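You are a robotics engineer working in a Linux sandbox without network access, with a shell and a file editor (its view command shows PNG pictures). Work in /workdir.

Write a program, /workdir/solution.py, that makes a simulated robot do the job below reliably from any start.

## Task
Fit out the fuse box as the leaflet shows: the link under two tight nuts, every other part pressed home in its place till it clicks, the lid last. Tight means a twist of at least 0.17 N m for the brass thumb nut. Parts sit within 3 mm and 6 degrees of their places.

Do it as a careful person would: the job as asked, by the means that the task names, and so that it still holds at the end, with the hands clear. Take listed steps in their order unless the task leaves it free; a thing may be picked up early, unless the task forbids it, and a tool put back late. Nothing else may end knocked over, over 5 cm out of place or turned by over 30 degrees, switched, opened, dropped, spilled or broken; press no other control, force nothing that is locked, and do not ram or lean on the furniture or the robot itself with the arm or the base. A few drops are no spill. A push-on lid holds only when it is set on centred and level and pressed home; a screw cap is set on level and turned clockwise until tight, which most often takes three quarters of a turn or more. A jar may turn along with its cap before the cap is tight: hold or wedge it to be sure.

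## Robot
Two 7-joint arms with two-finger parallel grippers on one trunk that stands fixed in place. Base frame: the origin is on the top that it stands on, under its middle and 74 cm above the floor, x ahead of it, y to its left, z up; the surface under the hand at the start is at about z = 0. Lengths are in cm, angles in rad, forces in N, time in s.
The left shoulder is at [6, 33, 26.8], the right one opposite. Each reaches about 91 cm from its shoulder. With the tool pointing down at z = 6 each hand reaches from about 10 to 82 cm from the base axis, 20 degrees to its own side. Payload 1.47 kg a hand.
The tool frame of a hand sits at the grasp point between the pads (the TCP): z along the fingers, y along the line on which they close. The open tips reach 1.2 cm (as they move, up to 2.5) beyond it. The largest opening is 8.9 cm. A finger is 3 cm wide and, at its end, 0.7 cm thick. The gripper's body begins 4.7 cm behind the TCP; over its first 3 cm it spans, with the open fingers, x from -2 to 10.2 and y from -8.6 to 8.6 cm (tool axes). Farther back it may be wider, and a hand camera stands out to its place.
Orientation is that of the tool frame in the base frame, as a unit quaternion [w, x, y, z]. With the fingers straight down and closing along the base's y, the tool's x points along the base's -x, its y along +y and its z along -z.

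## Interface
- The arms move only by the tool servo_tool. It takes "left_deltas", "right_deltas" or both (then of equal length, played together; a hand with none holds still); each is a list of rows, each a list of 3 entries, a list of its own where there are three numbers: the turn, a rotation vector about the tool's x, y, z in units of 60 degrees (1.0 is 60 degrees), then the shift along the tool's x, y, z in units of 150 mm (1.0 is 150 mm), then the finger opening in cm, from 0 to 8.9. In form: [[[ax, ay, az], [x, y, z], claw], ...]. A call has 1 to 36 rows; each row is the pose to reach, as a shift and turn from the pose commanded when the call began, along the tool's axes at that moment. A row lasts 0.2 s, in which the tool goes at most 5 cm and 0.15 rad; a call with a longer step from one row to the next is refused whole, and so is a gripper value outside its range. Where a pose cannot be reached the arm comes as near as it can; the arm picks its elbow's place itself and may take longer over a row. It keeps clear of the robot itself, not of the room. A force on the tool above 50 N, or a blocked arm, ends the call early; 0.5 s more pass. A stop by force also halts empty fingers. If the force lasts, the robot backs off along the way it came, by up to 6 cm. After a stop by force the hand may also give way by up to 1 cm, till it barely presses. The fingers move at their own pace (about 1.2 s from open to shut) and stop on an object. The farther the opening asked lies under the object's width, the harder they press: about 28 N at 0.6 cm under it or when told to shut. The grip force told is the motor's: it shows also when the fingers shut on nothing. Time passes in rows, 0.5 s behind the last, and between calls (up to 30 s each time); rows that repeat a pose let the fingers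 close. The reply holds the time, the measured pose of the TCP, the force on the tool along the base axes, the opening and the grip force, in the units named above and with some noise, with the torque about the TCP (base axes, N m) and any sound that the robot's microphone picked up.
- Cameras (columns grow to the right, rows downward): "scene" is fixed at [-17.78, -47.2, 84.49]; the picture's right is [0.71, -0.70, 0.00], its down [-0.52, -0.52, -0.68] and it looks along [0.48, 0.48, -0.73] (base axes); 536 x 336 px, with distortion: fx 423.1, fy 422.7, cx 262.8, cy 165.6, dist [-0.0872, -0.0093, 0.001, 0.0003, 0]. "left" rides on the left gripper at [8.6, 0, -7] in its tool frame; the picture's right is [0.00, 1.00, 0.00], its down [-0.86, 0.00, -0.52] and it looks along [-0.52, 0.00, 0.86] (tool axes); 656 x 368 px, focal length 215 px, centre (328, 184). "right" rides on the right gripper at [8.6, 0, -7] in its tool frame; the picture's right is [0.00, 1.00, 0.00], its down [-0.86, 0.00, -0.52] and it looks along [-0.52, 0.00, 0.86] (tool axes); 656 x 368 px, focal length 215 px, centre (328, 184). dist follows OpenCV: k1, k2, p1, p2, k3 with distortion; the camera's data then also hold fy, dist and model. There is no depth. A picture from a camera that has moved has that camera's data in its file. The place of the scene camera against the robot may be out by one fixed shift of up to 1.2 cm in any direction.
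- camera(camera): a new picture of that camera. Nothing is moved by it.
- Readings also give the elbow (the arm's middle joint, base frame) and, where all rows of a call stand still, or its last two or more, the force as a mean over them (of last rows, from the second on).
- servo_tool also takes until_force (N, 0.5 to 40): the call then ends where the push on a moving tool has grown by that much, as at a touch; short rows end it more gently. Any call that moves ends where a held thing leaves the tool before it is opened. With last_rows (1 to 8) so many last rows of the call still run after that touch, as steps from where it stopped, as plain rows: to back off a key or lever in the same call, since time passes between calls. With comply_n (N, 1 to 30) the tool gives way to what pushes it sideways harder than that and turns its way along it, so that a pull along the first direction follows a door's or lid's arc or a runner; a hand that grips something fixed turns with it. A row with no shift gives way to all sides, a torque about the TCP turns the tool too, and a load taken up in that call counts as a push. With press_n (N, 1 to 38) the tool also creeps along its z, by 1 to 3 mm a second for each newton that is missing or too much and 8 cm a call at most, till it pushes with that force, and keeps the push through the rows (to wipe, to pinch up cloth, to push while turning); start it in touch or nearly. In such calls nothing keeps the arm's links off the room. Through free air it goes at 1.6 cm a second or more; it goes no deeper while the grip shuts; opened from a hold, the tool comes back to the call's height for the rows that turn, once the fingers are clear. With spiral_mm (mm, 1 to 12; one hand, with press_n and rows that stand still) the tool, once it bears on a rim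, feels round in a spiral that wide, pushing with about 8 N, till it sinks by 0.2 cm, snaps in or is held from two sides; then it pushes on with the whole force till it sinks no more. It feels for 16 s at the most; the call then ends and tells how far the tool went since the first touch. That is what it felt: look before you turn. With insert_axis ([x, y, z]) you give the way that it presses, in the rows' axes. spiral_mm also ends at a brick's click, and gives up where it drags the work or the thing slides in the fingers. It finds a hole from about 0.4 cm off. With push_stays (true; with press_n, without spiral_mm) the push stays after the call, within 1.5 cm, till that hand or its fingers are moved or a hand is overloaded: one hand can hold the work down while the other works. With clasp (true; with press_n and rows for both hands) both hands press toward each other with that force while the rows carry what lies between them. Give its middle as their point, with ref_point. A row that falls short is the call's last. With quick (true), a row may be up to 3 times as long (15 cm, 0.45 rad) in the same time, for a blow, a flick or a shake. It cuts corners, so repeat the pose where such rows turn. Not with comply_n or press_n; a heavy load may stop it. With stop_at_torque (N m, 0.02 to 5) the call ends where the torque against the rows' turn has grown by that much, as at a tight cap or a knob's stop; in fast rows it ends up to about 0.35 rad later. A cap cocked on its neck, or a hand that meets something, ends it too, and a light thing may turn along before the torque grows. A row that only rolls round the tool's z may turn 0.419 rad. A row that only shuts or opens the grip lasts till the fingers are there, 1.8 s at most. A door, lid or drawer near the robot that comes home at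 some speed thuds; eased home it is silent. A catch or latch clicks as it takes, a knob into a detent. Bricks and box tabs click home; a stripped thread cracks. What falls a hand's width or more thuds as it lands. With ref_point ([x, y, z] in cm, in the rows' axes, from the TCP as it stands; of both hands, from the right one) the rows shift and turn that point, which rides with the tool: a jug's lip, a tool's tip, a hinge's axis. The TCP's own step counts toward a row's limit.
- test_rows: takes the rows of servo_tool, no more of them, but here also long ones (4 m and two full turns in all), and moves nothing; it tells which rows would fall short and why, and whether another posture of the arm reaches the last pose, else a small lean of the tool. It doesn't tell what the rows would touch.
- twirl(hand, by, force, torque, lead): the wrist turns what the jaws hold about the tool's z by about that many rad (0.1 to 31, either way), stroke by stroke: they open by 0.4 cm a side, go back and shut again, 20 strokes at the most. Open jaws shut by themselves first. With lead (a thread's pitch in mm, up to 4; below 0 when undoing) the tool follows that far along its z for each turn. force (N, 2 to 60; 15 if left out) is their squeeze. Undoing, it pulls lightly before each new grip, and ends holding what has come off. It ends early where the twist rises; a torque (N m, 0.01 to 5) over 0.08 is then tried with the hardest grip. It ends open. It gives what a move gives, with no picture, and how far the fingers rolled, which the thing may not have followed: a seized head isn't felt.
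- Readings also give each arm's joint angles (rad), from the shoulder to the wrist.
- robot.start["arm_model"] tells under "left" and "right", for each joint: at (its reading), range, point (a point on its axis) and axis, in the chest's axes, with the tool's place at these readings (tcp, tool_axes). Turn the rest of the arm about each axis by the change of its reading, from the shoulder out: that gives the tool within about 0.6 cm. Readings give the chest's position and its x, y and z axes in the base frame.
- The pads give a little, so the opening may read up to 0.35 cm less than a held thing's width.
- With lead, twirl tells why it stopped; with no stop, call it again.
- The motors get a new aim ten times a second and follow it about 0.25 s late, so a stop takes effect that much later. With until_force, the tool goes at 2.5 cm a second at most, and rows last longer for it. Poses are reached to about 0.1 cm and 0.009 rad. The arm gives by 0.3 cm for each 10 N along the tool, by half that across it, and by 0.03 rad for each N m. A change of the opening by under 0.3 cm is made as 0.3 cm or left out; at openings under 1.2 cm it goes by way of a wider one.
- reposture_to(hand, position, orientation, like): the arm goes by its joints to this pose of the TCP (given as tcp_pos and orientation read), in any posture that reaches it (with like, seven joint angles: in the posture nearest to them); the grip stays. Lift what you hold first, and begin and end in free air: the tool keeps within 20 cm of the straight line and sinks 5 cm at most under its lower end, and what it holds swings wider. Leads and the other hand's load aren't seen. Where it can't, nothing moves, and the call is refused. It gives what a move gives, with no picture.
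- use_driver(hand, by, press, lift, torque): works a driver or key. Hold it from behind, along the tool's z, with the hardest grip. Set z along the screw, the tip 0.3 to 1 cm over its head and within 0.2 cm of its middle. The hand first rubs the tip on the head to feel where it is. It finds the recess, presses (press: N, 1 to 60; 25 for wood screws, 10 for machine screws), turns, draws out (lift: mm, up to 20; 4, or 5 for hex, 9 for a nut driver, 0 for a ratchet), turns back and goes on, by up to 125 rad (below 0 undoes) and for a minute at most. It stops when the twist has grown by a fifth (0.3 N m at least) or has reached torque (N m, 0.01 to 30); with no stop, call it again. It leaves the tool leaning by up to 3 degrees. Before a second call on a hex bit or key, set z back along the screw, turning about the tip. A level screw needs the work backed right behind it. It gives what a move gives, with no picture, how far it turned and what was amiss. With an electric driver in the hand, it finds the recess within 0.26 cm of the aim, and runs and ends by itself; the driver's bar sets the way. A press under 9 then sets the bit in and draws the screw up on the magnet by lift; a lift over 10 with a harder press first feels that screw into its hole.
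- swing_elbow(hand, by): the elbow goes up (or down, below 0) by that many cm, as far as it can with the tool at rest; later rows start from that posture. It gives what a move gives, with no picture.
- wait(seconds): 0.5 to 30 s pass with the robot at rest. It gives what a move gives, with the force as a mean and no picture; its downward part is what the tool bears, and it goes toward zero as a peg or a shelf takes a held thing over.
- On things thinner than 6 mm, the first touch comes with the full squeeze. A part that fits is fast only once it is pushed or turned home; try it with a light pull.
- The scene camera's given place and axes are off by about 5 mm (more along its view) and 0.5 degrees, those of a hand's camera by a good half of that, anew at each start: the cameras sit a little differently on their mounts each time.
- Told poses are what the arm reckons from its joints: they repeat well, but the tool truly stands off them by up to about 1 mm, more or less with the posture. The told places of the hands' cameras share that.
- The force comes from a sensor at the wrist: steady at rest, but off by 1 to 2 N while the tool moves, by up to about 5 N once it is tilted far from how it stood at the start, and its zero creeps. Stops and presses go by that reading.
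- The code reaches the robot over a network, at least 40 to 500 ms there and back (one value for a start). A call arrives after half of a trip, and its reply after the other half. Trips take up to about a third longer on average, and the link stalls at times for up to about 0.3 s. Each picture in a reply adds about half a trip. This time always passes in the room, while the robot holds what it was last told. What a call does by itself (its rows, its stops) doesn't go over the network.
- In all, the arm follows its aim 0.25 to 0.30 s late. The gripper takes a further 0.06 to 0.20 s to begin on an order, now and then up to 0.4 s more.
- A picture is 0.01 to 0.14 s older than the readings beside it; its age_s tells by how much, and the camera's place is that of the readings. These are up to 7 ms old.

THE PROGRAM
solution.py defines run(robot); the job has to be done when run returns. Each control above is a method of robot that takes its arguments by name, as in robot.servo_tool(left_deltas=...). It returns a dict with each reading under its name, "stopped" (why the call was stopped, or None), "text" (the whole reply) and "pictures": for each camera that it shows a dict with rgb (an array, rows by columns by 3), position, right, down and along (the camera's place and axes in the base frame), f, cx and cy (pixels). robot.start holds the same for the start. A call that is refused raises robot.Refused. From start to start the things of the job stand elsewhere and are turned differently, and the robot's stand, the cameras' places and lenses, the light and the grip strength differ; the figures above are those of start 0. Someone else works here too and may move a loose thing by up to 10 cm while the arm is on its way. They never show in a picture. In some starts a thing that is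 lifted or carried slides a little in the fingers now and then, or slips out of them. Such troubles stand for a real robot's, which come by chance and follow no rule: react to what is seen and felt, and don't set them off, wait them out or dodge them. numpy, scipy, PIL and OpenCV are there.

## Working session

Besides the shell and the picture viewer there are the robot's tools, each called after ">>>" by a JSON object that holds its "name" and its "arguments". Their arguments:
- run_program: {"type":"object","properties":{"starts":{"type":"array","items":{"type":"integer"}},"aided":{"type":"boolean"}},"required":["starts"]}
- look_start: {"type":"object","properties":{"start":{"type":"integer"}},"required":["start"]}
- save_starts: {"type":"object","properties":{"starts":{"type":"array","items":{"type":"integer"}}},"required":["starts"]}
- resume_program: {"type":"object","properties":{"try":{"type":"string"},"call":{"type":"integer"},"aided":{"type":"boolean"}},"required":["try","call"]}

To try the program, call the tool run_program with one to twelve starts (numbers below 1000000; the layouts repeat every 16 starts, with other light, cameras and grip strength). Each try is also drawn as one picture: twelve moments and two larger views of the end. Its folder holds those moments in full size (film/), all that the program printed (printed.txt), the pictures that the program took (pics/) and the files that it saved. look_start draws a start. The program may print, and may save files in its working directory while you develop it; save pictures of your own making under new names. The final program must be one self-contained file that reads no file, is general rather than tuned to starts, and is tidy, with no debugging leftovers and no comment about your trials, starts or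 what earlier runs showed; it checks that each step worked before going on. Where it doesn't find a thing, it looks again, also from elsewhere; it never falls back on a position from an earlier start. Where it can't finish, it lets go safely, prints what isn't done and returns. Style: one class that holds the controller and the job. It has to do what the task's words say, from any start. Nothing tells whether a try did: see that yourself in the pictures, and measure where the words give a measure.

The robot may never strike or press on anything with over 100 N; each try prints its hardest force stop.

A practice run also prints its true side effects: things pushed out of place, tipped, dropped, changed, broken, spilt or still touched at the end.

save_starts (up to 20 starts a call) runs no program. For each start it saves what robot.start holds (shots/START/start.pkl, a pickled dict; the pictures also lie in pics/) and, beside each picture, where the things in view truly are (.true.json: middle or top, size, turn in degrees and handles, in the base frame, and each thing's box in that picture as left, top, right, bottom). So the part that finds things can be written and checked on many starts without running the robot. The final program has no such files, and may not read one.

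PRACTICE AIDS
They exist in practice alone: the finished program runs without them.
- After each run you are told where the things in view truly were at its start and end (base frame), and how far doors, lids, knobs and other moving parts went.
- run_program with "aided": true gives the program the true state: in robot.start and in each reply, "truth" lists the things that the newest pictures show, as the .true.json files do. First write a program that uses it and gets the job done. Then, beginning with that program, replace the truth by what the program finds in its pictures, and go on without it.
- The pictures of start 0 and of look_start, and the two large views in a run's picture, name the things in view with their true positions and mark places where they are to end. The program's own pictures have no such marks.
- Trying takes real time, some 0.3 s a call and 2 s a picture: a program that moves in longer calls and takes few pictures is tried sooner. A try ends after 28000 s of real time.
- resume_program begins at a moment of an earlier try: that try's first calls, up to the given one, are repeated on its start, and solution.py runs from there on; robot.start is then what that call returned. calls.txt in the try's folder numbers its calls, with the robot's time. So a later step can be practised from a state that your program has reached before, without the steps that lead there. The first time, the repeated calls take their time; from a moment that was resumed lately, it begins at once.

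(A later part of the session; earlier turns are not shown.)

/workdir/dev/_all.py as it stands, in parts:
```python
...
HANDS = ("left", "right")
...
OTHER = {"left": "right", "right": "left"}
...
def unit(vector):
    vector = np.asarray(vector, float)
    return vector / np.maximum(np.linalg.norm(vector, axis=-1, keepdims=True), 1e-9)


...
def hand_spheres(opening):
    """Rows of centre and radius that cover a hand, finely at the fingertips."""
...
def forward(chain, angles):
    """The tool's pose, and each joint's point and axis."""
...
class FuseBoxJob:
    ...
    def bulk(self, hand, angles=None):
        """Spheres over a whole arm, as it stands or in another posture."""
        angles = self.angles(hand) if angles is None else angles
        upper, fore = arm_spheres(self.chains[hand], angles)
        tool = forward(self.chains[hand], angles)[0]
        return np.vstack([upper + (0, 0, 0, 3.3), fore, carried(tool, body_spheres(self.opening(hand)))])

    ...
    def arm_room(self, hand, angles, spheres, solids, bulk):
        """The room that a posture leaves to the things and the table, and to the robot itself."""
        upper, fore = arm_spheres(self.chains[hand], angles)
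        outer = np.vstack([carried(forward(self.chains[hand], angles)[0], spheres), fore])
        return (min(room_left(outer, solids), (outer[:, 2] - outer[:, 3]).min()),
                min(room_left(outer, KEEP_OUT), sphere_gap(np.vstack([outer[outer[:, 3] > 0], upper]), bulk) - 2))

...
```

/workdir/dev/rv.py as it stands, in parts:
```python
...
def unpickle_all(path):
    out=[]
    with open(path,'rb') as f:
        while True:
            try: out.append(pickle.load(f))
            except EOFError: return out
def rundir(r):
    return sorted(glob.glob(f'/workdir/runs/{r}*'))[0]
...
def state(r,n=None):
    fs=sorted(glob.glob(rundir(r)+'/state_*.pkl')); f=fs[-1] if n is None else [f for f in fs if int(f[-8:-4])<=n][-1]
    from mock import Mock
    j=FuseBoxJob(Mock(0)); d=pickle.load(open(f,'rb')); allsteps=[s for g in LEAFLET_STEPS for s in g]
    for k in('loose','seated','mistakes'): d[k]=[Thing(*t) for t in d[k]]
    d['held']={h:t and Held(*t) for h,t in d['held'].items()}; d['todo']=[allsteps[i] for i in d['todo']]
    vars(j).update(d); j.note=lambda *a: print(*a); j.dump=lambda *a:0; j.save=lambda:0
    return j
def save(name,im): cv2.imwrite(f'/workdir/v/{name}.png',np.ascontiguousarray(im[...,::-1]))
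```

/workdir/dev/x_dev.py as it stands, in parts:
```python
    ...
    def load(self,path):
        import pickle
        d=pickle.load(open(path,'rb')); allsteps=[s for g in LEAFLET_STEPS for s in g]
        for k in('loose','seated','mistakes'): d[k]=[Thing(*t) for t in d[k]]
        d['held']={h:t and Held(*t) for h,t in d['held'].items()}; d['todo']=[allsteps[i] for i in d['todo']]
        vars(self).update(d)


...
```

```bash
cd /workdir && W=200 ./lg 032 74 845 876; ./cl 032 74 858 869; cat dev/rv.py
```

```text
[855 t1929] review red fuse red fuse 0.30 0.31 [33.08 0.06 1.11] [-0.2 0.94 0.27]
[855 t1929] grasp red fuse left move 7.46 4.04 [33.47 -1.04 3.1 ] [ 0.16 0.13 -0.98]
[863 t1945] aside red fuse [19.68 -6.9 0.64] [ 0.31 0. -0.95] [0.21 2.15]
[866 t1948] STOPPED reposture_to stopped (left hand): the force on the tool passed its limit at 50 N (the readings are from after the stop)
[866 t1950] SETBACK the left arm has stopped on its way
[874 t1970] review red fuse red fuse 0.37 0.29 [18.06 -6.9 0.43] [0. 1. 0.]
[874 t1970] grasp red fuse right pass 2.36 4.04 [17.18 -6.9 2.6 ] [-0. -0. -1.]
858 servo l 7 until_force=7 [33.52 -1.03  3.07] [ 0.16  0.13 -0.98] q  op 4.1 F [-0.4  0.  -0.2]   
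859 servo l 2 [33.52 -1.03  3.09] [ 0.16  0.13 -0.98] q  op 2.89 F [-0.4 -0.2 -0.1]   
860 servo l 5 [32.72 -1.98 10.11] [ 0.14  0.12 -0.98] q  op 2.89 F [-0.2  0.5 -0.7]   
861 repos l 0 [18.49 -6.92  9.81] [ 0.31  0.   -0.95] q  op 2.89 F [-0.2 -0.3 -0.4]   
862 servo l 3 [18.5  -6.95  4.05] [ 0.31  0.   -0.95] q  op 2.89 F [-0.5  0.4 -0.3]   
863 servo l 5 until_force=4 [18.45 -6.9   2.83] [ 0.31  0.   -0.95] q  op 2.89 F [-0.6  0.1 -0.5]  stopped in row 5 (left hand):  
864 servo l 2 [18.45 -6.91  2.83] [ 0.31  0.   -0.95] q  op 4.1 F [-0.6  0.2 -0.4]   
865 servo l 4 [16.64 -6.92  8.55] [ 0.31  0.   -0.95] q  op 4.1 F [-0.5 -0.1 -0.3]   
866 repos l 0 [29.58  4.73  7.81] [ 0.17  0.24 -0.96] q  op 4.17 F [-1.8 -5.4 -1.9]  stopped (left hand): the force 
867 servo l 2 [29.6   4.73  7.83] [ 0.17  0.24 -0.96] q  op 4.13 F [-1.9 -5.2 -2.4]   
868 servo l 4 [28.46  3.36 13.5 ] [ 0.17  0.24 -0.95] q  op 4.1 F [-0.4  0.2 -0.5]   
869 repos l 0 [23.98 66.04 30.05] [ 0.  0. -1.] q  op 4.1 F [-0.4 -0.1 -0.2]   
from ds import *
def unpickle_all(path):
    out=[]
    with open(path,'rb') as f:
        while True:
            try: out.append(pickle.load(f))
            except EOFError: return out
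def rundir(r):
    return sorted(glob.glob(f'/workdir/runs/{r}*'))[0]
def views(r):
    d=rundir(r); pics=[(f,json.load(open(f))) for f in sorted(glob.glob(d+'/pics/*.json')) if 'true' not in f and '/000_' not in f and 'scene' not in f]
    out=[]; k=0
    for m in unpickle_all(d+'/views.pkl'):
        while k<len(pics) and np.abs(np.array(pics[k][1]['position'])-m['told'][:3,3]).max()>0.011: k+=1
        if k>=len(pics): break
        m['rgb']=np.ascontiguousarray(cv2.imread(pics[k][0][:-5]+'.png')[...,::-1]); m['file']=pics[k][0][:-5]+'.png'; k+=1
        v=fat(m); v.tone=v.rgb/v.white; out.append(v)
    return out
def state(r,n=None):
    fs=sorted(glob.glob(rundir(r)+'/state_*.pkl')); f=fs[-1] if n is None else [f for f in fs if int(f[-8:-4])<=n][-1]
    from mock import Mock
    j=FuseBoxJob(Mock(0)); d=pickle.load(open(f,'rb')); allsteps=[s for g in LEAFLET_STEPS for s in g]
    for k in('loose','seated','mistakes'): d[k]=[Thing(*t) for t in d[k]]
    d['held']={h:t and Held(*t) for h,t in d['held'].items()}; d['todo']=[allsteps[i] for i in d['todo']]
    vars(j).update(d); j.note=lambda *a: print(*a); j.dump=lambda *a:0; j.save=lambda:0
    return j
def save(name,im): cv2.imwrite(f'/workdir/v/{name}.png',np.ascontiguousarray(im[...,::-1]))
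```

```bash
cd /workdir && cat > /tmp/a1.py <<'EOF'
from rv import *
np.set_printoptions(precision=2,suppress=True,linewidth=200)
for run,ns in (('032_start76',(371,373,376,378,381)),('032_start74',(861,866,869))):
    C={c[0]:c for c in unpickle_all(rundir(run)+'/calls.pkl')}
    j=state(run,ns[0])
    for n in ns:
        _,name,k,r,_,_=C[n]; h=k['hand']; m=n-1
        while h+'_joint angles' not in C[m][3]: m-=1
        a=np.array(C[m][3][h+'_joint angles']); b=np.array(k['like']); s=np.array(r[h+'_joint angles'])
        print(run,n,h,'dt',r['time']-C[m][3]['time'],r['text'][:0]); print('  from',a,'\n  to  ',b,'\n  stop',s,' share',((s-a)/(b-a)))
        print('  z of lin path',np.array([forward(j.chains[h],a+t*(b-a))[0][2,3] for t in np.linspace(0,1,9)]))
        print('  x of lin path',np.array([forward(j.chains[h],a+t*(b-a))[0][0,3] for t in np.linspace(0,1,9)]))
print(C[866][3]['text'])
EOF
./py /tmp/a1.py
```

```text
032_start76 371 right dt 1.900000000000091 
  from [-0.29  1.46  1.83  1.97 -1.36  1.76 -2.14] 
  to   [ 1.16  1.19  0.    0.56 -0.    1.39 -1.98] 
  stop [-0.21  1.12  1.5   2.03 -1.2   1.35 -1.9 ]  share [ 0.05  1.26  0.18 -0.04  0.12  1.1   1.48]
  z of lin path [14.92  7.47  1.37 -3.31 -6.25 -6.93 -4.73  0.79  9.6 ]
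  x of lin path [36.81 32.77 30.05 29.18 30.2  32.61 35.29 36.55 34.5 ]
032_start76 373 right dt 2.099999999999909 
  from [-0.24  1.07  1.58  2.   -1.13  1.41 -1.93] 
  to   [ 1.16  1.19  0.    0.56 -0.    1.39 -1.98] 
  stop [ 0.03  0.94  1.21  1.86 -0.99  1.13 -1.89]  share [ 0.19 -1.22  0.24  0.1   0.12 18.38 -0.84]
  z of lin path [12.76  8.09  3.91  0.6  -1.42 -1.75 -0.07  3.78  9.6 ]
  x of lin path [33.52 33.43 33.72 34.56 35.94 37.49 38.5  37.91 34.5 ]
032_start76 376 right dt 1.7000000000000455 
  from [-0.01  0.84  1.32  1.8  -0.87  1.25 -1.95] 
  to   [ 1.16  1.19  0.    0.56 -0.    1.39 -1.98] 
  stop [ 0.17  0.78  0.99  1.75 -0.73  1.03 -1.81]  share [ 0.15 -0.18  0.25  0.04  0.15 -1.53 -4.32]
  z of lin path [13.71 10.97  8.34  6.13  4.65  4.15  4.82  6.67  9.6 ]
  x of lin path [34.58 35.84 37.02 38.11 39.04 39.59 39.38 37.89 34.5 ]
032_start76 378 right dt 1.900000000000091 
  from [ 0.14  0.73  1.04  1.72 -0.68  1.11 -1.85] 
  to   [ 1.16  1.19  0.    0.56 -0.    1.39 -1.98] 
  stop [ 0.46  0.81  0.7   1.46 -0.54  1.08 -1.82]  share [ 0.31  0.19  0.32  0.22  0.2  -0.11 -0.22]
  z of lin path [12.6  11.12  9.59  8.25  7.3   6.91  7.18  8.1   9.6 ]
  x of lin path [37.98 39.4  40.53 41.31 41.65 41.4  40.33 38.14 34.5 ]
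032_start76 381 right dt 2.2999999999999545 
  from [ 0.45  0.73  0.75  1.39 -0.48  1.22 -1.85] 
  to   [ 1.16  1.19  0.    0.56 -0.    1.39 -1.98] 
  stop [ 1.15  1.24  0.05  0.47 -0.04  1.44 -1.97]  share [0.98 1.1  0.93 1.1  0.91 1.26 0.89]
  z of lin path [15.76 14.41 13.11 11.93 10.94 10.21  9.74  9.55  9.6 ]
  x of lin path [41.06 41.54 41.77 41.72 41.32 40.49 39.16 37.2  34.5 ]
032_start74 861 left dt 2.599999999999909 
  from [ 0.8   0.12  0.2   2.3  -0.3   0.77 -2.8 ] 
  to   [ 1.38  0.02  0.    2.45 -0.51  0.67 -1.36] 
  stop [ 1.02  0.03  0.36  2.45 -0.53  0.67 -1.35]  share [ 0.38  0.97 -0.86  0.98  1.06  0.93  1.  ]
  z of lin path [10.16 10.1  10.06 10.02  9.98  9.94  9.9   9.85  9.81]
  x of lin path [32.7  31.05 29.36 27.63 25.87 24.06 22.22 20.35 18.45]
032_start74 866 left dt 2.099999999999909 
  from [ 1.02  0.05  0.4   2.46 -0.56  0.66 -1.28] 
  to   [-1.07 -0.35  0.    2.1   0.    1.39 -0.37] 
  stop [ 0.8   0.01  0.2   2.5  -0.4   0.78 -1.02]  share [ 0.11  0.1   0.5  -0.11  0.28  0.16  0.29]
  z of lin path [ 8.59 11.54 14.56 17.62 20.69 23.75 26.81 29.89 33.  ]
  x of lin path [16.59 29.29 39.27 45.55 47.73 45.96 40.82 33.17 24.  ]
032_start74 869 left dt 3.599999999999909 
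  from [ 0.83 -0.1   0.23  2.43 -0.31  0.96 -1.07] 
  to   [-1.07 -0.35  0.    2.18  0.    1.31 -0.37] 
  stop [-1.09 -0.35  0.02  2.18  0.01  1.31 -0.38]  share [1.01 1.01 0.92 1.   1.02 1.   0.99]
  z of lin path [13.53 15.5  17.5  19.52 21.57 23.64 25.74 27.86 30.  ]
  x of lin path [28.45 35.57 40.76 43.66 44.11 42.11 37.84 31.66 24.  ]
time: 1950.5
left_tcp_pos: [29.56, 4.7, 7.82]
left_orientation: [0.128, -0.391, 0.909, 0.075]
left_wrist_force: [-1.8, -5.4, -1.9]
left_moment: [-0.04, 0.02, -0.15]
left_gripper_width: 4.17
left_gripper_force: 1.1
left_joint angles: [0.803, 0.012, 0.199, 2.503, -0.403, 0.778, -1.016]
left_elbow: [9.1, 28.29, 56.0]
right_tcp_pos: [24.0, -65.97, 29.97]
right_orientation: [-0.001, 0.94, -0.341, 0.0]
right_wrist_force: [0.2, 0.0, 0.5]
right_moment: [0.0, 0.04, -0.06]
right_gripper_width: 1.6
right_gripper_force: 0.0
right_joint angles: [-1.091, -0.349, 0.017, 2.185, 0.007, 1.307, -0.382]
right_elbow: [3.7, -28.39, 56.11]
chest position: [-0.0, 0.0, 26.8]
chest axes: [[1.0, 0.0, 0.0], [0.0, 1.0, 0.0], [0.0, 0.0, 1.0]]
stops so far: 1, the hardest at 50 N
stopped (left hand): the force on the tool passed its limit at 50 N (the readings are from after the stop); the commanded pose is now the measured one
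```

```bash
cd /workdir && cat > /tmp/a2.py <<'EOF'
from rv import *
np.set_printoptions(precision=2,suppress=True,linewidth=200)
rows=[]
for d in sorted(glob.glob('/workdir/runs/032_*')):
    run=d.split('/')[-1]; j=state(run); last=None
    for n,name,k,r,_,_ in unpickle_all(d+'/calls.pkl'):
        if name=='reposture_to' and last is not None:
            h=k['hand']; a=np.array(last[h+'_joint angles']); b=np.array(k['like']); s=np.array(r[h+'_joint angles'])
            j.readings=last
            P=np.array([forward(j.chains[h],a+t*(b-a))[0][:3,3] for t in np.linspace(0,1,13)])
            u=unit(P[-1]-P[0]); t=np.clip((P-P[0])@u,0,np.linalg.norm(P[-1]-P[0])); dev=np.linalg.norm(P-P[0]-t[:,None]*u,axis=1).max()
            sink=min(P[0,2],P[-1,2])-P[:,2].min(); bulk=j.bulk(OTHER[h])
            own=[j.arm_room(h,a+t*(b-a),hand_spheres(4.0),[],bulk)[1] for t in np.linspace(0,1,9)]
            rows.append((int(run[-2:]),n,r['time']-last['time'],np.abs(b-a).max(),np.linalg.norm(np.diff(P,axis=0),axis=1).sum(),dev,sink,min(own),own[-1],np.abs(s-b).max(),abs(a[2]),bool(r['stopped'])))
        if 'time' in r and 'left_joint angles' in r: last=r
R=np.array(rows,float); np.save('/tmp/sw.npy',R); print(len(R))
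print('dev>20',(R[:,5]>20).sum(),'dev>15',(R[:,5]>15).sum(),'sink>4',(R[:,6]>4).sum(),'start j3>0.5',(R[:,10]>0.5).sum(), '>1',(R[:,10]>1).sum())
for lo,hi in((-9,0.5),(0.5,1),(1,2),(2,3),(3,5),(5,8),(8,99)):
    m=(R[:,8]>=lo)&(R[:,8]<hi); print(lo,hi,m.sum(),'end differs>0.2',(R[m,9]>0.2).sum(),'path own',((R[:,7]>=lo)&(R[:,7]<hi)).sum())
print(R[R[:,9]>0.2][:40])
import matplotlib; matplotlib.use('Agg'); import matplotlib.pyplot as p
f,ax=p.subplots(1,2,figsize=(14,6)); ax[0].scatter(R[:,3],R[:,2],c=np.minimum(R[:,5],25),s=8,cmap='jet'); ax[1].scatter(R[:,3],R[:,2],c=np.minimum(R[:,7],8),s=8,cmap='jet'); [a.set_ylim(0,14) for a in ax]; f.savefig('/workdir/v/m.png')
EOF
./py /tmp/a2.py; grep -c REFUSED runs/032_*/log.txt
```

```text
1697
dev>20 141 dev>15 334 sink>4 3 start j3>0.5 34 >1 16
-9 0.5 3 end differs>0.2 0 path own 23
0.5 1 21 end differs>0.2 0 path own 40
1 2 58 end differs>0.2 0 path own 139
2 3 64 end differs>0.2 1 path own 147
3 5 145 end differs>0.2 3 path own 197
5 8 191 end differs>0.2 6 path own 389
8 99 1215 end differs>0.2 33 path own 762
[[  65.    555.      3.9     2.49   68.52   14.47    0.      8.7     8.7     0.23    0.02    0.  ]
 [  65.    613.      3.9     2.49   68.55   14.48    0.      8.7     8.7     0.23    0.02    0.  ]
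 [  65.    671.      3.9     2.49   68.49   14.45    0.      8.74    8.74    0.22    0.02    0.  ]
 [  65.    708.      4.4     2.5    77.06   16.72    0.      8.7     8.7     1.6     0.02    0.  ]
 [  65.    747.      4.4     2.5    76.97   16.7     0.      8.66    8.66    1.6     0.03    0.  ]
 [  65.    863.      3.9     2.5    68.43   14.43    0.      8.62    8.62    0.22    0.02    0.  ]
 [  65.    921.      4.      2.49   68.44   14.45    0.      8.67    8.67    0.22    0.03    0.  ]
 [  65.    977.      3.9     2.49   68.53   14.45    0.      8.71    8.71    0.23    0.02    0.  ]
 [  65.   1033.      4.1     2.49   68.55   14.47    0.      8.67    8.67    0.22    0.02    0.  ]
 [  65.   1089.      3.9     2.49   68.55   14.47    0.      8.67    8.67    0.22    0.02    0.  ]
 [  66.    105.      3.      1.97    1.79    0.07    0.     11.15   11.15    0.23    0.29    0.  ]
 [  68.     39.      2.9     1.33   47.72    9.09    0.     10.72   21.99    0.54    0.07    0.  ]
 [  68.     88.      6.6     4.65    3.01    0.05    0.     12.35   12.35    0.23    0.      0.  ]
 [  68.    300.      3.7     2.18   53.36    7.43    0.     16.95   16.95    0.23    0.      0.  ]
 [  68.    725.      3.3     1.83   75.35   16.72    0.      6.01    6.01    0.28    0.04    0.  ]
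 [  68.    889.      3.8     1.36   49.43    9.48    0.      6.88   20.88    0.26    0.06    0.  ]
 [  68.    932.      2.      1.8    26.29    2.39    0.      1.18    5.27    1.29    0.45    1.  ]
 [  73.     32.      8.      4.4    43.3     5.75    0.      6.91   21.99    0.24    0.13    0.  ]
 [  73.    208.      3.6     2.34   99.8    26.55    0.      4.12    4.12    0.22    0.02    0.  ]
 [  73.    486.      4.2     2.45   21.76    1.34    0.     10.39   13.07    0.22    0.14    0.  ]
 [  73.    556.      7.4     5.66   50.06    8.04    0.      6.12   15.28    0.67    0.05    0.  ]
 [  73.    714.      3.9     2.49   78.9    19.29    0.      2.26    3.71    0.2     0.02    0.  ]
 [  74.    103.      3.1     1.94    1.71    0.07    0.     11.19   11.19    0.22    0.28    0.  ]
 [  74.    554.      1.6     0.57   19.91    1.49    0.     13.27   13.27    0.27    0.07    0.  ]
 [  74.    861.      2.6     1.44   15.15    0.66    0.      1.34    2.05    0.36    0.2     0.  ]
 [  74.    866.      2.1     2.1   101.01   27.21    0.      1.19   23.1     1.87    0.4     1.  ]
 [  75.     25.      3.      1.82    0.27    0.08    0.02    9.52    9.52    0.24    0.15    0.  ]
 [  75.     48.      2.8     1.32   47.65    9.08    0.      3.2    23.92    0.53    0.08    0.  ]
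 [  75.    292.      2.3     1.12    1.5     0.1     0.04   15.56   16.11    0.32    0.05    0.  ]
 [  75.    352.      2.9     1.54   19.76    0.63    0.      7.86   13.17    0.25    0.18    0.  ]
 [  75.    687.      2.6     1.35    8.68    0.38    0.     13.99   16.38    0.23    0.02    0.  ]
 [  75.   1003.      3.      1.99   34.89    3.75    0.      4.13    4.13    0.38    0.01    0.  ]
 [  76.    106.      3.2     1.95    1.77    0.07    0.     11.13   11.13    0.23    0.3     0.  ]
 [  76.    333.      6.5     4.69    2.6     0.05    0.     10.74   10.94    0.49    0.01    0.  ]
 [  76.    359.      3.8     2.18   78.01   17.37    0.     10.75   10.75    0.23    0.02    0.  ]
 [  76.    363.      5.5     4.68    2.38    0.07    0.     10.73   11.54    1.85    0.23    0.  ]
 [  76.    371.      1.9     1.83   54.75   20.68   16.59    6.19    6.19    1.5     1.83    1.  ]
 [  76.    373.      2.1     1.58   40.14   13.86   11.45    6.19    6.19    1.3     1.58    1.  ]
 [  76.    376.      1.7     1.32   28.59    9.17    5.4     6.19    6.19    1.19    1.32    1.  ]
 [  76.    378.      1.9     1.16   24.15    6.69    2.67    6.19    6.19    0.9     1.04    1.  ]]
runs/032_start65/log.txt:7
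runs/032_start66/log.txt:2489
runs/032_start68/log.txt:0
runs/032_start73/log.txt:0
runs/032_start74/log.txt:1
runs/032_start75/log.txt:3
runs/032_start76/log.txt:1
runs/032_start78/log.txt:1Traceback (most recent call last):
  File "/tmp/a2.py", line 21, in <module>
    import matplotlib; matplotlib.use('Agg'); import matplotlib.pyplot as p
    ^^^^^^^^^^^^^^^^^
ModuleNotFoundError: No module named 'matplotlib'
```

```bash
cd /workdir && cat > /tmp/a3.py <<'EOF'
from rv import *
np.set_printoptions(precision=2,suppress=True,linewidth=200)
R=np.load('/tmp/sw.npy'); seen=set(); ends=[]
for d in sorted(glob.glob('/workdir/runs/032_*')):
    run=d.split('/')[-1]; C={c[0]:c for c in unpickle_all(d+'/calls.pkl')}
    for r in R[R[:,0]==int(run[-2:])]:
        c=C[int(r[1])]; h=c[2]['hand']; like=np.array(c[2]['like']); got=np.array(c[3][h+'_joint angles'])
        if not r[11]: ends.append(np.r_[like,got])
        if r[9]>0.25 and not r[11]: print(run[-2:],int(r[1]),h[0],like,got,np.array(c[2]['position']).round(0))
j=state('032_start65'); print(j.chains['left'].low,j.chains['left'].high)
E=np.array(ends)
for lo in np.arange(2.3,3.1,0.1):
    m=(np.abs(E[:,6])>=lo)&(np.abs(E[:,6])<lo+0.1); print(round(lo,1),m.sum(),m.sum() and np.abs(E[m,7:]-E[m,:7]).max(1).round(2)[:14])
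EOF
./py /tmp/a3.py; grep REFUSED runs/032_start66/log.txt | cut -c1-200 | head -12; grep -h REFUSED runs/032_start{65,74,75,78}/log.txt | cut -c1-170
```

```text
65 708 l [ 0.48 -0.03 -0.01  2.56  1.14  1.23 -2.87] [ 2.01 -1.19 -1.6   2.66 -0.26  0.65 -2.08] [26.  2. 15.]
65 747 l [ 0.48 -0.03 -0.01  2.56  1.14  1.23 -2.87] [ 2.01 -1.19 -1.6   2.66 -0.26  0.65 -2.08] [26.  2. 15.]
68 39 r [ 0.06  0.07 -0.    1.98  0.02  1.37 -2.87] [-0.46  0.08  0.54  1.98 -0.02  1.38 -3.05] [ 47. -30.  21.]
68 725 r [ 1.16  0.04 -0.    2.19 -0.    0.91 -1.99] [ 0.88  0.04  0.28  2.19 -0.02  0.92 -1.97] [24.  9. 16.]
68 889 r [ 0.06  0.14 -0.    2.01  0.02  1.27 -2.87] [-0.18  0.14  0.26  2.01 -0.02  1.27 -3.06] [ 49. -30.  17.]
73 556 r [-0.1  -0.09 -0.    2.52  0.    0.81  2.87] [-0.76 -0.11  0.67  2.52  0.09  0.82  3.07] [ 41. -36.  10.]
74 554 r [-0.26  0.01 -0.    2.52  0.06  0.71 -2.81] [ 0.01  0.02 -0.27  2.52  0.07  0.71 -2.82] [ 42. -42.   7.]
74 861 l [ 1.38  0.02  0.    2.45 -0.51  0.67 -1.36] [ 1.02  0.03  0.36  2.45 -0.53  0.67 -1.35] [18. -7. 10.]
75 48 l [-0.06  0.07  0.    1.98 -0.02  1.37  2.87] [ 0.45  0.08 -0.53  1.98  0.02  1.37  3.05] [48. 36. 21.]
75 292 r [ 0.38  0.27 -0.    2.03 -0.    1.05  2.87] [ 0.68  0.28 -0.32  2.03  0.1   1.06  3.06] [ 49. -16.  11.]
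75 1003 r [ 1.28  0.   -0.    2.35 -0.    0.8  -1.86] [ 0.9  -0.01  0.38  2.35  0.    0.79 -1.85] [18.  8. 13.]
76 333 r [ 0.76 -0.03 -0.    2.38  0.    0.79 -2.87] [ 1.25 -0.04 -0.49  2.38 -0.03  0.8  -3.06] [36. -4. 13.]
76 363 r [ 0.75 -0.01 -0.    2.36  0.    0.79 -2.87] [-0.6   1.54  1.85  2.24 -1.37  1.77 -2.2 ] [37. -4. 13.]
76 774 r [-0.02 -0.24  0.    2.41 -0.01  1.26  2.87] [-0.33 -0.25  0.29  2.4   0.06  1.26  3.06] [ 37. -34.  18.]
78 1031 l [ 0.04 -0.21 -0.    2.38  0.01  1.26 -2.87] [ 0.31 -0.22 -0.26  2.37 -0.04  1.26 -3.06] [38. 32. 18.]
[-2.97 -1.94 -2.97  0.03 -2.97 -1.58 -2.97] [2.97 1.98 2.97 3.08 2.97 3.03 2.97]
2.3 41 [0.01 0.01 0.05 0.05 0.06 0.12 0.02 0.05 0.04 0.02 0.02 0.01 0.07 0.03]
2.4 30 [0.01 0.02 0.02 0.03 0.07 0.05 0.02 0.16 0.03 0.03 0.17 0.05 0.19 0.1 ]
2.5 41 [0.14 0.07 0.05 0.02 0.01 0.03 0.05 0.02 0.   0.08 0.02 0.   0.01 0.02]
2.6 52 [0.07 0.01 0.01 0.01 0.01 0.01 0.01 0.04 0.01 0.   0.01 0.01 0.04 0.04]
2.7 43 [0.01 0.01 0.03 0.03 0.07 0.02 0.04 0.01 0.01 0.01 0.03 0.07 0.09 0.01]
2.8 226 [0.17 0.12 0.05 0.   0.08 0.1  0.08 0.08 0.07 0.07 0.23 0.23 0.11 0.22]
2.9 0 0
3.0 0 0
3.1 0 0
[325 t874] REFUSED reposture_to it found no way there; nothing moved left [39.4498967812848, 27.484731532031184, 15.842179814210995]
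[325 t874] REFUSED reposture_to it found no way there; nothing moved left [36.540508216842625, 30.394120096473358, 15.179060853586364]
[325 t874] REFUSED reposture_to it found no way there; nothing moved left [41.52803147017207, 25.406596843143916, 19.887264786085733]
[326 t876] REFUSED reposture_to it found no way there; nothing moved left [37.787389030174985, 29.147239283140998, 12.606111836711205]
[326 t876] REFUSED reposture_to it found no way there; nothing moved left [37.625144957124114, 35.01266482510906, 10.179060853586364]
[326 t876] REFUSED reposture_to it found no way there; nothing moved left [39.38850071400153, 35.01266482510906, 12.606111836711205]
[326 t876] REFUSED reposture_to it found no way there; nothing moved left [41.739641723171424, 35.01266482510906, 15.842179814210995]
[326 t876] REFUSED reposture_to it found no way there; nothing moved left [37.625144957124114, 35.01266482510906, 15.179060853586364]
[326 t876] REFUSED reposture_to it found no way there; nothing moved left [44.678567984633794, 35.01266482510906, 19.887264786085733]
[326 t876] REFUSED reposture_to it found no way there; nothing moved left [43.78738903017499, 36.87809036707713, 12.606111836711205]
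[326 t876] REFUSED reposture_to it found no way there; nothing moved left [45.44989678128481, 38.54059811818694, 15.842179814210995]
[326 t876] REFUSED reposture_to it found no way there; nothing moved left [42.54050821684263, 35.63120955374477, 15.179060853586364]
[191 t539] REFUSED reposture_to it found no way there; nothing moved left [34.25947605256969, 28.05353541758226, 9.93246014546825]
[191 t539] REFUSED reposture_to it found no way there; nothing moved left [35.47968598179709, 28.05353541758226, 12.673096518396052]
[191 t539] REFUSED reposture_to it found no way there; nothing moved left [37.10663255410029, 28.05353541758226, 16.327278348966455]
[191 t539] REFUSED reposture_to it found no way there; nothing moved left [34.25947605256969, 28.05353541758226, 14.93246014546825]
[191 t539] REFUSED reposture_to it found no way there; nothing moved left [39.14031576947929, 28.05353541758226, 20.89500563717946]
[323 t902] REFUSED reposture_to it found no way there; nothing moved right [26.137874356269045, 20.964096515685394, 20.085949498457897]
[324 t904] REFUSED reposture_to it found no way there; nothing moved right [26.137874356269045, 20.964096515685394, 20.085949498457897]
[172 t510] REFUSED reposture_to it found no way there; nothing moved left [19.329372331034723, 3.0180346239517486, 12.663139580575935]
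[195 t511] REFUSED reposture_to it found no way there; nothing moved left [30.520427994173303, 16.03961026383695, 12.671419972584495]
[195 t511] REFUSED reposture_to it found no way there; nothing moved left [32.1473745664765, 16.03961026383695, 16.3256018031549]
[195 t511] REFUSED reposture_to it found no way there; nothing moved left [29.300218064945902, 16.03961026383695, 14.930783599656692]
[437 t1153] REFUSED reposture_to it found no way there; nothing moved right [27.872472579591303, 3.454181410067452, 20.007934445341604]
```

```bash
cd /workdir && W=170 ./lg 032 66 290 325 | head -30; ./cl 032 66 312 326; cat > /tmp/a4.py <<'EOF'
from rv import *
np.set_printoptions(precision=2,suppress=True,linewidth=200)
for run,ns in (('032_start66',(324,325,326)),('032_start65',(191,192,193,323,324,325)),('032_start75',(195,196,197)),('032_start74',(172,173)),('032_start78',(437,438,439))):
  C={c[0]:c for c in unpickle_all(rundir(run)+'/calls.pkl')}
  for n in ns:
    if n in C and 'left_tcp_pos' in C[n][3]:
        r=C[n][3]; print(run,n,C[n][1],*[(np.array(r[h+'_tcp_pos']).round(0),np.array(r[h+'_joint angles'])) for h in HANDS])
EOF
./py /tmp/a4.py
```

```text
[301 t831] held brown relay 30.52 16.13 [0.21 0.96] [-0.04 0.09 0.15] [0. 1.34 0. ] ('err', [-0.01, 0.07, 0.0], 1)
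[304 t837] gate 0.41
[306 t841] pressed -0.02 True
[319 t863] review white relay white relay 0.22 0.30 [40.1 25.27 2.17] [-0.01 1. 0.03]
[319 t863] grasp white relay left move 24.08 3.35 [36.59 26.63 4.02] [ 0.55 -0.22 -0.81]
[325 t874] REFUSED left [39.4, 27.4, 15.8]
[325 t874] REFUSED left [36.5, 30.3, 15.1]
[325 t874] REFUSED left [41.5, 25.4, 19.8]
312 servo l 2 [50.44 25.95 22.38] [-0.42 -0.24 -0.88] q  op 3.39 F [-0.3  0.2 -0.1]   
313 repos l 0 [40.68 26.93 15.88] [-0.03 -0.1  -0.99] q  op 3.39 F [0.5 0.2 0.2]   
314 servo l 3 [40.38 26.29  8.89] [-0.04 -0.1  -0.99] q  op 3.39 F [0.3 0.3 0.4]   
316 servo l 2 [40.45 26.6  11.9 ] [-0.04 -0.1  -0.99] q  op 3.39 F [ 0.3  0.4 -0.2]   
317 repos l 0 [31.11 28.78 12.02] [ 0.55 -0.22 -0.81] q  op 3.39 F [ 0.2 -0.2  0.3]   
318 servo l 2 [32.79 28.05  9.65] [ 0.55 -0.21 -0.81] q  op 3.39 F [-0.1 -0.1  0.4]   
320 servo l 1 [32.8  28.16  9.71] [ 0.54 -0.22 -0.81] q  op 3.39 F [ 0.   0.5 -0.1]   
321 servo l 2 until_force=12 [34.94 27.3   6.62] [ 0.55 -0.22 -0.81] q  op 3.39 F [-0.1  0.1  0.2]   
322 servo l 7 until_force=7 [36.62 26.66  4.03] [ 0.55 -0.22 -0.81] q  op 3.39 F [0.  0.5 0.2]   
323 servo l 2 [36.65 26.63  4.04] [ 0.55 -0.22 -0.81] q  op 2.81 F [0.4 0.1 1. ]   
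324 servo l 5 [32.75 28.09  9.6 ] [ 0.55 -0.21 -0.81] q  op 2.81 F [-0.1  0.1 -0.4]   
325 servo l 1 [31.11 28.79 11.95] [ 0.55 -0.22 -0.81] q  op 2.81 F [ 0.2  0.4 -0.3]   
326 servo l 4 [25.36 31.07 20.4 ] [ 0.55 -0.21 -0.81] q  op 2.81 F [0.  0.2 0. ]   (row 4: the arm would meet the robot's body; short by 1.5 cm and 0.0 rad)
032_start66 324 servo_tool (array([33., 28., 10.]), array([ 0.47, -0.57, -0.06,  3.03,  2.33, -0.07,  0.84])) (array([ 24., -66.,  30.]), array([-1.09, -0.35,  0.02,  2.19,  0.01,  1.3 , -0.38]))
032_start66 325 servo_tool (array([31., 29., 12.]), array([ 0.71, -0.79, -0.28,  3.05,  2.3 , -0.33,  0.81])) (array([ 24., -66.,  30.]), array([-1.1 , -0.35,  0.02,  2.19,  0.01,  1.3 , -0.38]))
032_start66 326 servo_tool (array([25., 31., 20.]), array([ 0.87, -1.31, -0.28,  2.95,  2.55, -0.93,  0.56])) (array([ 24., -66.,  30.]), array([-1.09, -0.35,  0.02,  2.19,  0.01,  1.3 , -0.38]))
032_start65 191 servo_tool (array([22., 40.,  9.]), array([-0.22, -0.49,  0.03,  2.9 , -0.19,  1.12,  2.77])) (array([ 24., -66.,  30.]), array([-1.1 , -0.35,  0.02,  2.18,  0.01,  1.31, -0.38]))
032_start65 192 servo_tool (array([34., 28., 10.]), array([-1.16, -0.21,  1.28,  2.48,  0.26,  1.16,  3.06])) (array([ 24., -66.,  30.]), array([-1.1 , -0.35,  0.02,  2.18,  0.01,  1.31, -0.38]))
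032_start65 193 servo_tool (array([34., 28.,  4.]), array([-1.7 , -0.34,  1.86,  2.51,  0.43,  1.02,  2.93])) (array([ 24., -66.,  30.]), array([-1.1 , -0.35,  0.02,  2.18,  0.01,  1.31, -0.38]))
032_start65 323 servo_tool (array([24., 66., 30.]), array([-1.09, -0.35,  0.02,  2.18,  0.01,  1.31, -0.38])) (array([19., 11., 17.]), array([ 1.35, -0.12,  0.04,  2.46, -0.71,  0.59, -1.72]))
032_start65 324 reposture_to (array([24., 66., 30.]), array([-1.09, -0.35,  0.02,  2.18,  0.01,  1.31, -0.38])) (array([ 32., -24.,  28.]), array([ 0.33, -0.72, -0.  ,  2.5 ,  0.  ,  1.36, -0.46]))
032_start65 325 servo_tool (array([24., 66., 30.]), array([-1.09, -0.35,  0.02,  2.18,  0.01,  1.31, -0.38])) (array([25., 21.,  8.]), array([ 0.9 ,  0.55,  0.35,  1.77, -0.1 ,  0.85, -1.53]))
032_start75 195 servo_tool (array([24., 35., 16.]), array([ 0.14, -0.66, -0.  ,  2.8 , -0.17,  1.39,  2.78])) (array([ 24., -66.,  30.]), array([-1.09, -0.35,  0.02,  2.18,  0.01,  1.31, -0.38]))
032_start75 196 reposture_to (array([34., 16., 21.]), array([ 0.45, -0.14, -0.03,  2.23,  0.17,  1.44, -2.77])) (array([ 24., -66.,  30.]), array([-1.09, -0.35,  0.02,  2.18,  0.01,  1.31, -0.38]))
032_start75 197 servo_tool (array([29., 16., 10.]), array([ 0.48, -0.1 ,  0.01,  2.54,  0.22,  1.09, -2.79])) (array([ 24., -66.,  30.]), array([-1.09, -0.35,  0.02,  2.18,  0.01,  1.31, -0.38]))
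032_start74 172 servo_tool (array([20., 52., 16.]), array([-0.84, -0.38,  0.04,  2.6 , -0.12,  1.32,  2.87])) (array([ 24., -66.,  30.]), array([-1.09, -0.35,  0.02,  2.19,  0.01,  1.31, -0.39]))
032_start74 173 reposture_to (array([21.,  3., 16.]), array([ 0.87, -0.17,  0.03,  2.42,  0.36,  1.19, -2.43])) (array([ 24., -66.,  30.]), array([-1.09, -0.35,  0.02,  2.19,  0.01,  1.31, -0.39]))
032_start78 437 servo_tool (array([40.,  9., 11.]), array([ 0.55,  0.01,  0.07,  2.42,  0.  ,  0.72, -0.95])) (array([ 24., -66.,  30.]), array([-1.09, -0.35,  0.02,  2.19,  0.01,  1.3 , -0.38]))
032_start78 438 reposture_to (array([40.,  9., 11.]), array([ 0.55,  0.01,  0.07,  2.42,  0.  ,  0.72, -0.95])) (array([26.,  2., 24.]), array([ 1.14, -0.47,  0.01,  2.62, -0.49,  0.63, -2.17]))
032_start78 439 servo_tool (array([40.,  9., 11.]), array([ 0.55,  0.01,  0.06,  2.42,  0.  ,  0.72, -0.95])) (array([29.,  4., 17.]), array([ 1.03, -0.24,  0.02,  2.62, -0.65,  0.41, -2.05]))
```

```bash
cd /workdir && W=150 ./lg 032 68 860 1330 | grep -v "held\|gate\|pressed" | head -90; echo; W=150 ./lg 032 73 895 990 | grep -v "held\|gate\|pressed"
```

```text
[868 t2083] review red fuse red fuse 0.33 0.29 [ 13.31 -24.59 0.43] [ 0. 1. -0.]
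[868 t2083] grasp red fuse right move 13.77 4.04 [ 13.25 -24.27 3. ] [ 0.11 -0.58 -0.81]
[872 t2092] SETBACK the red fuse isn't between the pads of the right hand
[898 t2148] spotted [] missing 1
[898 t2148] SETBACK no red fuse is to be seen
[919 t2199] spotted [('red fuse', [7.5, -18.1, 0.4], np.float64(0.32))] missing 0
[926 t2214] review red fuse red fuse 0.29 0.29 [ 7.6 -18.11 0.43] [-0. 1. -0.]
[926 t2214] grasp red fuse right move 16.38 4.04 [ 7.58 -17.96 2.85] [ 0.03 -0.21 -0.98]
[932 t2229] SETBACK the red fuse has left the right hand
[940 t2252] spotted [('red fuse', [6.4, -4.8, 0.4], np.float64(0.29))] missing 0
[946 t2268] review red fuse red fuse 0.27 0.29 [ 6.42 -4.82 0.43] [ 0. 1. -0.]
[946 t2268] grasp red fuse right move 13.82 4.04 [ 6.71 -4.96 3. ] [-0.53 0.25 -0.81]
[955 t2285] aside red fuse [24.03 4.72 0.77] [ 0. 0.59 -0.81] [0.34 0.29]
[965 t2305] review red fuse red fuse 0.45 0.39 [24.02 2.98 0.43] [ 0. 1. -0.]
[965 t2305] grasp red fuse left pass 1.68 4.04 [24.02 2.1 2.6 ] [ 0. -0. -1.]
[1005 t2391] review blue fuse blue fuse 0.41 0.35 [ 35.59 -28.96 1.14] [0. 1. 0.02]
[1005 t2391] drag blue fuse [ 35.59 -28.96 1.14] right [-1.5 -2.6 0. ] [ 0. 0. -1.]
[1013 t2407] dragged [-0.21 -0.46 0.11] [1. 0.1 0.6] stopped in row 4 (right hand): the force on the tool changed by as much as was asked
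[1022 t2423] spotted [('blue fuse', [35.5, -29.4, 1.2], np.float64(0.35))] missing 0
[1029 t2440] review blue fuse blue fuse 0.43 0.34 [ 35.52 -29.37 1.12] [-0.02 1. 0.03]
[1029 t2440] drag blue fuse [ 35.52 -29.37 1.12] right [-1.25 -2.17 0. ] [ 0. 0. -1.]
[1037 t2457] dragged [-1.2 -2.19 -0.04] [ 0.5 0.7 -0.3] None
[1044 t2477] spotted [('blue fuse', [35.4, -30.2, 0.9], np.float64(0.3))] missing 0
[1051 t2494] review blue fuse blue fuse 0.32 0.27 [ 35.44 -30.15 0.86] [-0.46 0.89 0.01]
[1051 t2494] drag blue fuse [ 35.44 -30.15 0.86] right [ 0.65 -2.41 0. ] [ 0. 0. -1.]
[1059 t2511] dragged [ 0.67 -2.39 -0.45] [0.6 0.7 0.2] None
[1066 t2535] spotted [('blue fuse', [35.4, -30.2, 0.9], np.float64(0.29))] missing 0
[1073 t2548] review blue fuse blue fuse 0.28 0.25 [ 35.46 -30.2 0.79] [-0.48 0.87 0.02]
[1073 t2548] drag blue fuse [ 35.46 -30.2 0.79] right [ 0.65 -2.41 0. ] [ 0. 0. -1.]
[1081 t2565] dragged [ 0.63 -2.43 -0.35] [ 0.5 0.7 -0.3] None
[1088 t2588] spotted [('blue fuse', [35.4, -30.2, 0.8], np.float64(0.3))] missing 0
[1096 t2602] review blue fuse blue fuse 0.28 0.27 [ 35.45 -30.26 0.91] [-0.41 0.91 -0.02]
[1096 t2602] SETBACK the right hand can't grip the blue fuse
[1096 t2602] drag blue fuse [ 35.45 -30.26 0.91] right [-1.25 -2.17 0. ] [ 0. 0. -1.]
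[1103 t2620] dragged [-1.26 -2.22 -0.47] [ 0.3 0.6 -0.4] None
[1110 t2639] spotted [('blue fuse', [35.5, -30.3, 0.8], np.float64(0.3))] missing 0
[1117 t2657] review blue fuse blue fuse 0.32 0.28 [ 35.46 -30.28 0.85] [-0.45 0.89 0.03]
[1117 t2657] drag blue fuse [ 35.46 -30.28 0.85] right [-1.25 -2.17 0. ] [ 0. 0. -1.]
[1125 t2673] dragged [-1.23 -2.21 -0.42] [0.7 0.5 0. ] None
[1132 t2693] spotted [('blue fuse', [35.5, -30.3, 0.8], np.float64(0.32))] missing 0
[1140 t2706] review blue fuse blue fuse 0.28 0.28 [ 35.46 -30.27 0.91] [-0.39 0.92 -0.03]
[1140 t2706] SETBACK the right hand can't grip the blue fuse
[1140 t2706] drag blue fuse [ 35.46 -30.27 0.91] right [-1.25 -2.17 0. ] [ 0. 0. -1.]
[1147 t2725] dragged [-1.29 -2.18 -0.46] [0.5 0.5 0. ] None
[1154 t2744] spotted [('blue fuse', [35.5, -30.3, 0.8], np.float64(0.3))] missing 0
[1161 t2762] review blue fuse blue fuse 0.31 0.25 [ 35.45 -30.3 0.77] [-0.46 0.89 0.03]
[1161 t2762] drag blue fuse [ 35.45 -30.3 0.77] right [-1.25 -2.17 0. ] [ 0. 0. -1.]
[1169 t2779] dragged [-1.23 -2.17 -0.38] [ 0.4 0.4 -0.1] None
[1176 t2799] spotted [('blue fuse', [35.5, -30.3, 0.8], np.float64(0.3))] missing 0
[1184 t2812] review blue fuse blue fuse 0.28 0.28 [ 35.46 -30.33 0.89] [-0.39 0.92 -0.02]
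[1184 t2812] SETBACK the right hand can't grip the blue fuse
[1184 t2812] drag blue fuse [ 35.46 -30.33 0.89] right [-1.25 -2.17 0. ] [ 0. 0. -1.]
[1191 t2830] dragged [-1.32 -2.2 -0.48] [ 0.2 0.4 -0.2] None
[1198 t2850] spotted [('blue fuse', [35.5, -30.3, 0.8], np.float64(0.31))] missing 0
[1206 t2864] review blue fuse blue fuse 0.28 0.27 [ 35.47 -30.32 0.9 ] [-0.39 0.92 -0.03]
[1206 t2864] SETBACK the right hand can't grip the blue fuse
[1206 t2864] drag blue fuse [ 35.47 -30.32 0.9 ] right [-1.25 -2.17 0. ] [ 0. 0. -1.]
[1213 t2882] dragged [-1.21 -2.16 -0.43] [ 0.4 0.5 -0.3] None
[1220 t2901] spotted [('blue fuse', [35.5, -30.3, 0.8], np.float64(0.3))] missing 0
[1228 t2915] review blue fuse blue fuse 0.29 0.28 [ 35.48 -30.32 0.91] [-0.39 0.92 -0.03]
[1228 t2915] SETBACK the right hand can't grip the blue fuse
[1228 t2915] drag blue fuse [ 35.48 -30.32 0.91] right [-1.25 -2.17 0. ] [ 0. 0. -1.]
[1235 t2932] dragged [-1.25 -2.16 -0.49] [ 0.5 0.4 -0.2] None
[1242 t2952] spotted [('blue fuse', [35.5, -30.3, 0.8], np.float64(0.3))] missing 0
[1249 t2964] review blue fuse blue fuse 0.30 0.30 [ 35.47 -30.36 0.89] [-0.4 0.92 -0.03]
[1249 t2964] SETBACK the right hand can't grip the blue fuse
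[1249 t2964] drag blue fuse [ 35.47 -30.36 0.89] right [-1.25 -2.17 0. ] [ 0. 0. -1.]
[1256 t2982] dragged [-1.24 -2.23 -0.44] [ 0.2 0.5 -0.1] None
[1263 t3002] spotted [('blue fuse', [35.5, -30.4, 0.8], np.float64(0.3))] missing 0
[1271 t3015] review blue fuse blue fuse 0.28 0.27 [ 35.49 -30.37 0.9 ] [-0.39 0.92 -0.02]
[1271 t3015] SETBACK the right hand can't grip the blue fuse
[1271 t3015] drag blue fuse [ 35.49 -30.37 0.9 ] right [-1.25 -2.17 0. ] [ 0. 0. -1.]
[1278 t3033] dragged [-1.32 -2.2 -0.49] [0.4 0.5 0. ] None
[1285 t3053] spotted [('blue fuse', [35.5, -30.4, 0.8], np.float64(0.3))] missing 0
[1293 t3066] review blue fuse blue fuse 0.28 0.27 [ 35.48 -30.38 0.91] [-0.38 0.92 -0.02]
[1293 t3066] SETBACK the right hand can't grip the blue fuse
[1293 t3066] drag blue fuse [ 35.48 -30.38 0.91] right [-1.25 -2.17 0. ] [ 0. 0. -1.]
[1300 t3084] dragged [-1.23 -2.14 -0.45] [ 0.3 0.4 -0.3] None
[1307 t3104] spotted [('blue fuse', [35.5, -30.4, 0.8], np.float64(0.3))] missing 0
[1314 t3121] review blue fuse blue fuse 0.31 0.27 [ 35.5 -30.36 0.8 ] [-0.43 0.9 0.03]
[1314 t3121] drag blue fuse [ 35.5 -30.36 0.8 ] right [-1.25 -2.17 0. ] [ 0. 0. -1.]
[1322 t3138] dragged [-1.27 -2.2 -0.43] [0.1 0.3 0. ] None
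[1329 t3158] spotted [('blue fuse', [35.5, -30.4, 0.8], np.float64(0.3))] missing 0

[905 t1876] review red fuse red fuse 0.39 0.35 [35.34 -4.06 1.27] [-0.03 1. 0.02]
[905 t1876] drag red fuse [35.34 -4.06 1.27] right [-0.65 -2.41 0. ] [ 0. 0. -1.]
[913 t1890] dragged [-0.67 -2.42 -0.28] [-0.5 0.3 0.7] None
[921 t1902] spotted [('red fuse', [35.3, -5.1, 1.0], np.float64(0.3))] missing 0
[929 t1918] review red fuse red fuse 0.31 0.27 [35.32 -5.15 0.89] [-0.39 0.91 0.1 ]
[929 t1918] drag red fuse [35.32 -5.15 0.89] right [ 0.65 -2.41 0. ] [ 0. 0. -1.]
[937 t1932] dragged [ 0.64 -2.47 -0.36] [-0.4 0.3 0.9] None
[944 t1942] spotted [('red fuse', [35.4, -5.3, 0.9], np.float64(0.29))] missing 0
[952 t1953] review red fuse red fuse 0.26 0.26 [35.4 -5.3 0.91] [-0.38 0.92 0.02]
[952 t1953] SETBACK the right hand can't grip the red fuse
[952 t1953] drag red fuse [35.4 -5.3 0.91] right [-1.25 -2.17 0. ] [ 0. 0. -1.]
[959 t1969] dragged [-1.23 -2.23 -0.41] [-0.5 0.2 0.7] None
[966 t1975] spotted [('red fuse', [35.4, -5.3, 0.9], np.float64(0.3))] missing 0
[974 t1995] review red fuse red fuse 0.32 0.30 [35.42 -5.32 0.88] [-0.33 0.94 0.05]
[974 t1995] grasp red fuse right move 9.93 4.04 [36.46 -6.3 3.36] [ 0.03 0.33 -0.94]
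[983 t2012] aside red fuse [19.7 -7.95 0.46] [ 0.1 0. -0.99] [0.03 2.63]
[990 t2028] review red fuse red fuse 0.38 0.31 [17.96 -7.91 0.43] [ 0. 1. -0.]
[990 t2028] grasp red fuse right pass 1.62 4.04 [17.08 -7.91 2.6 ] [-0. -0. -1.]
```

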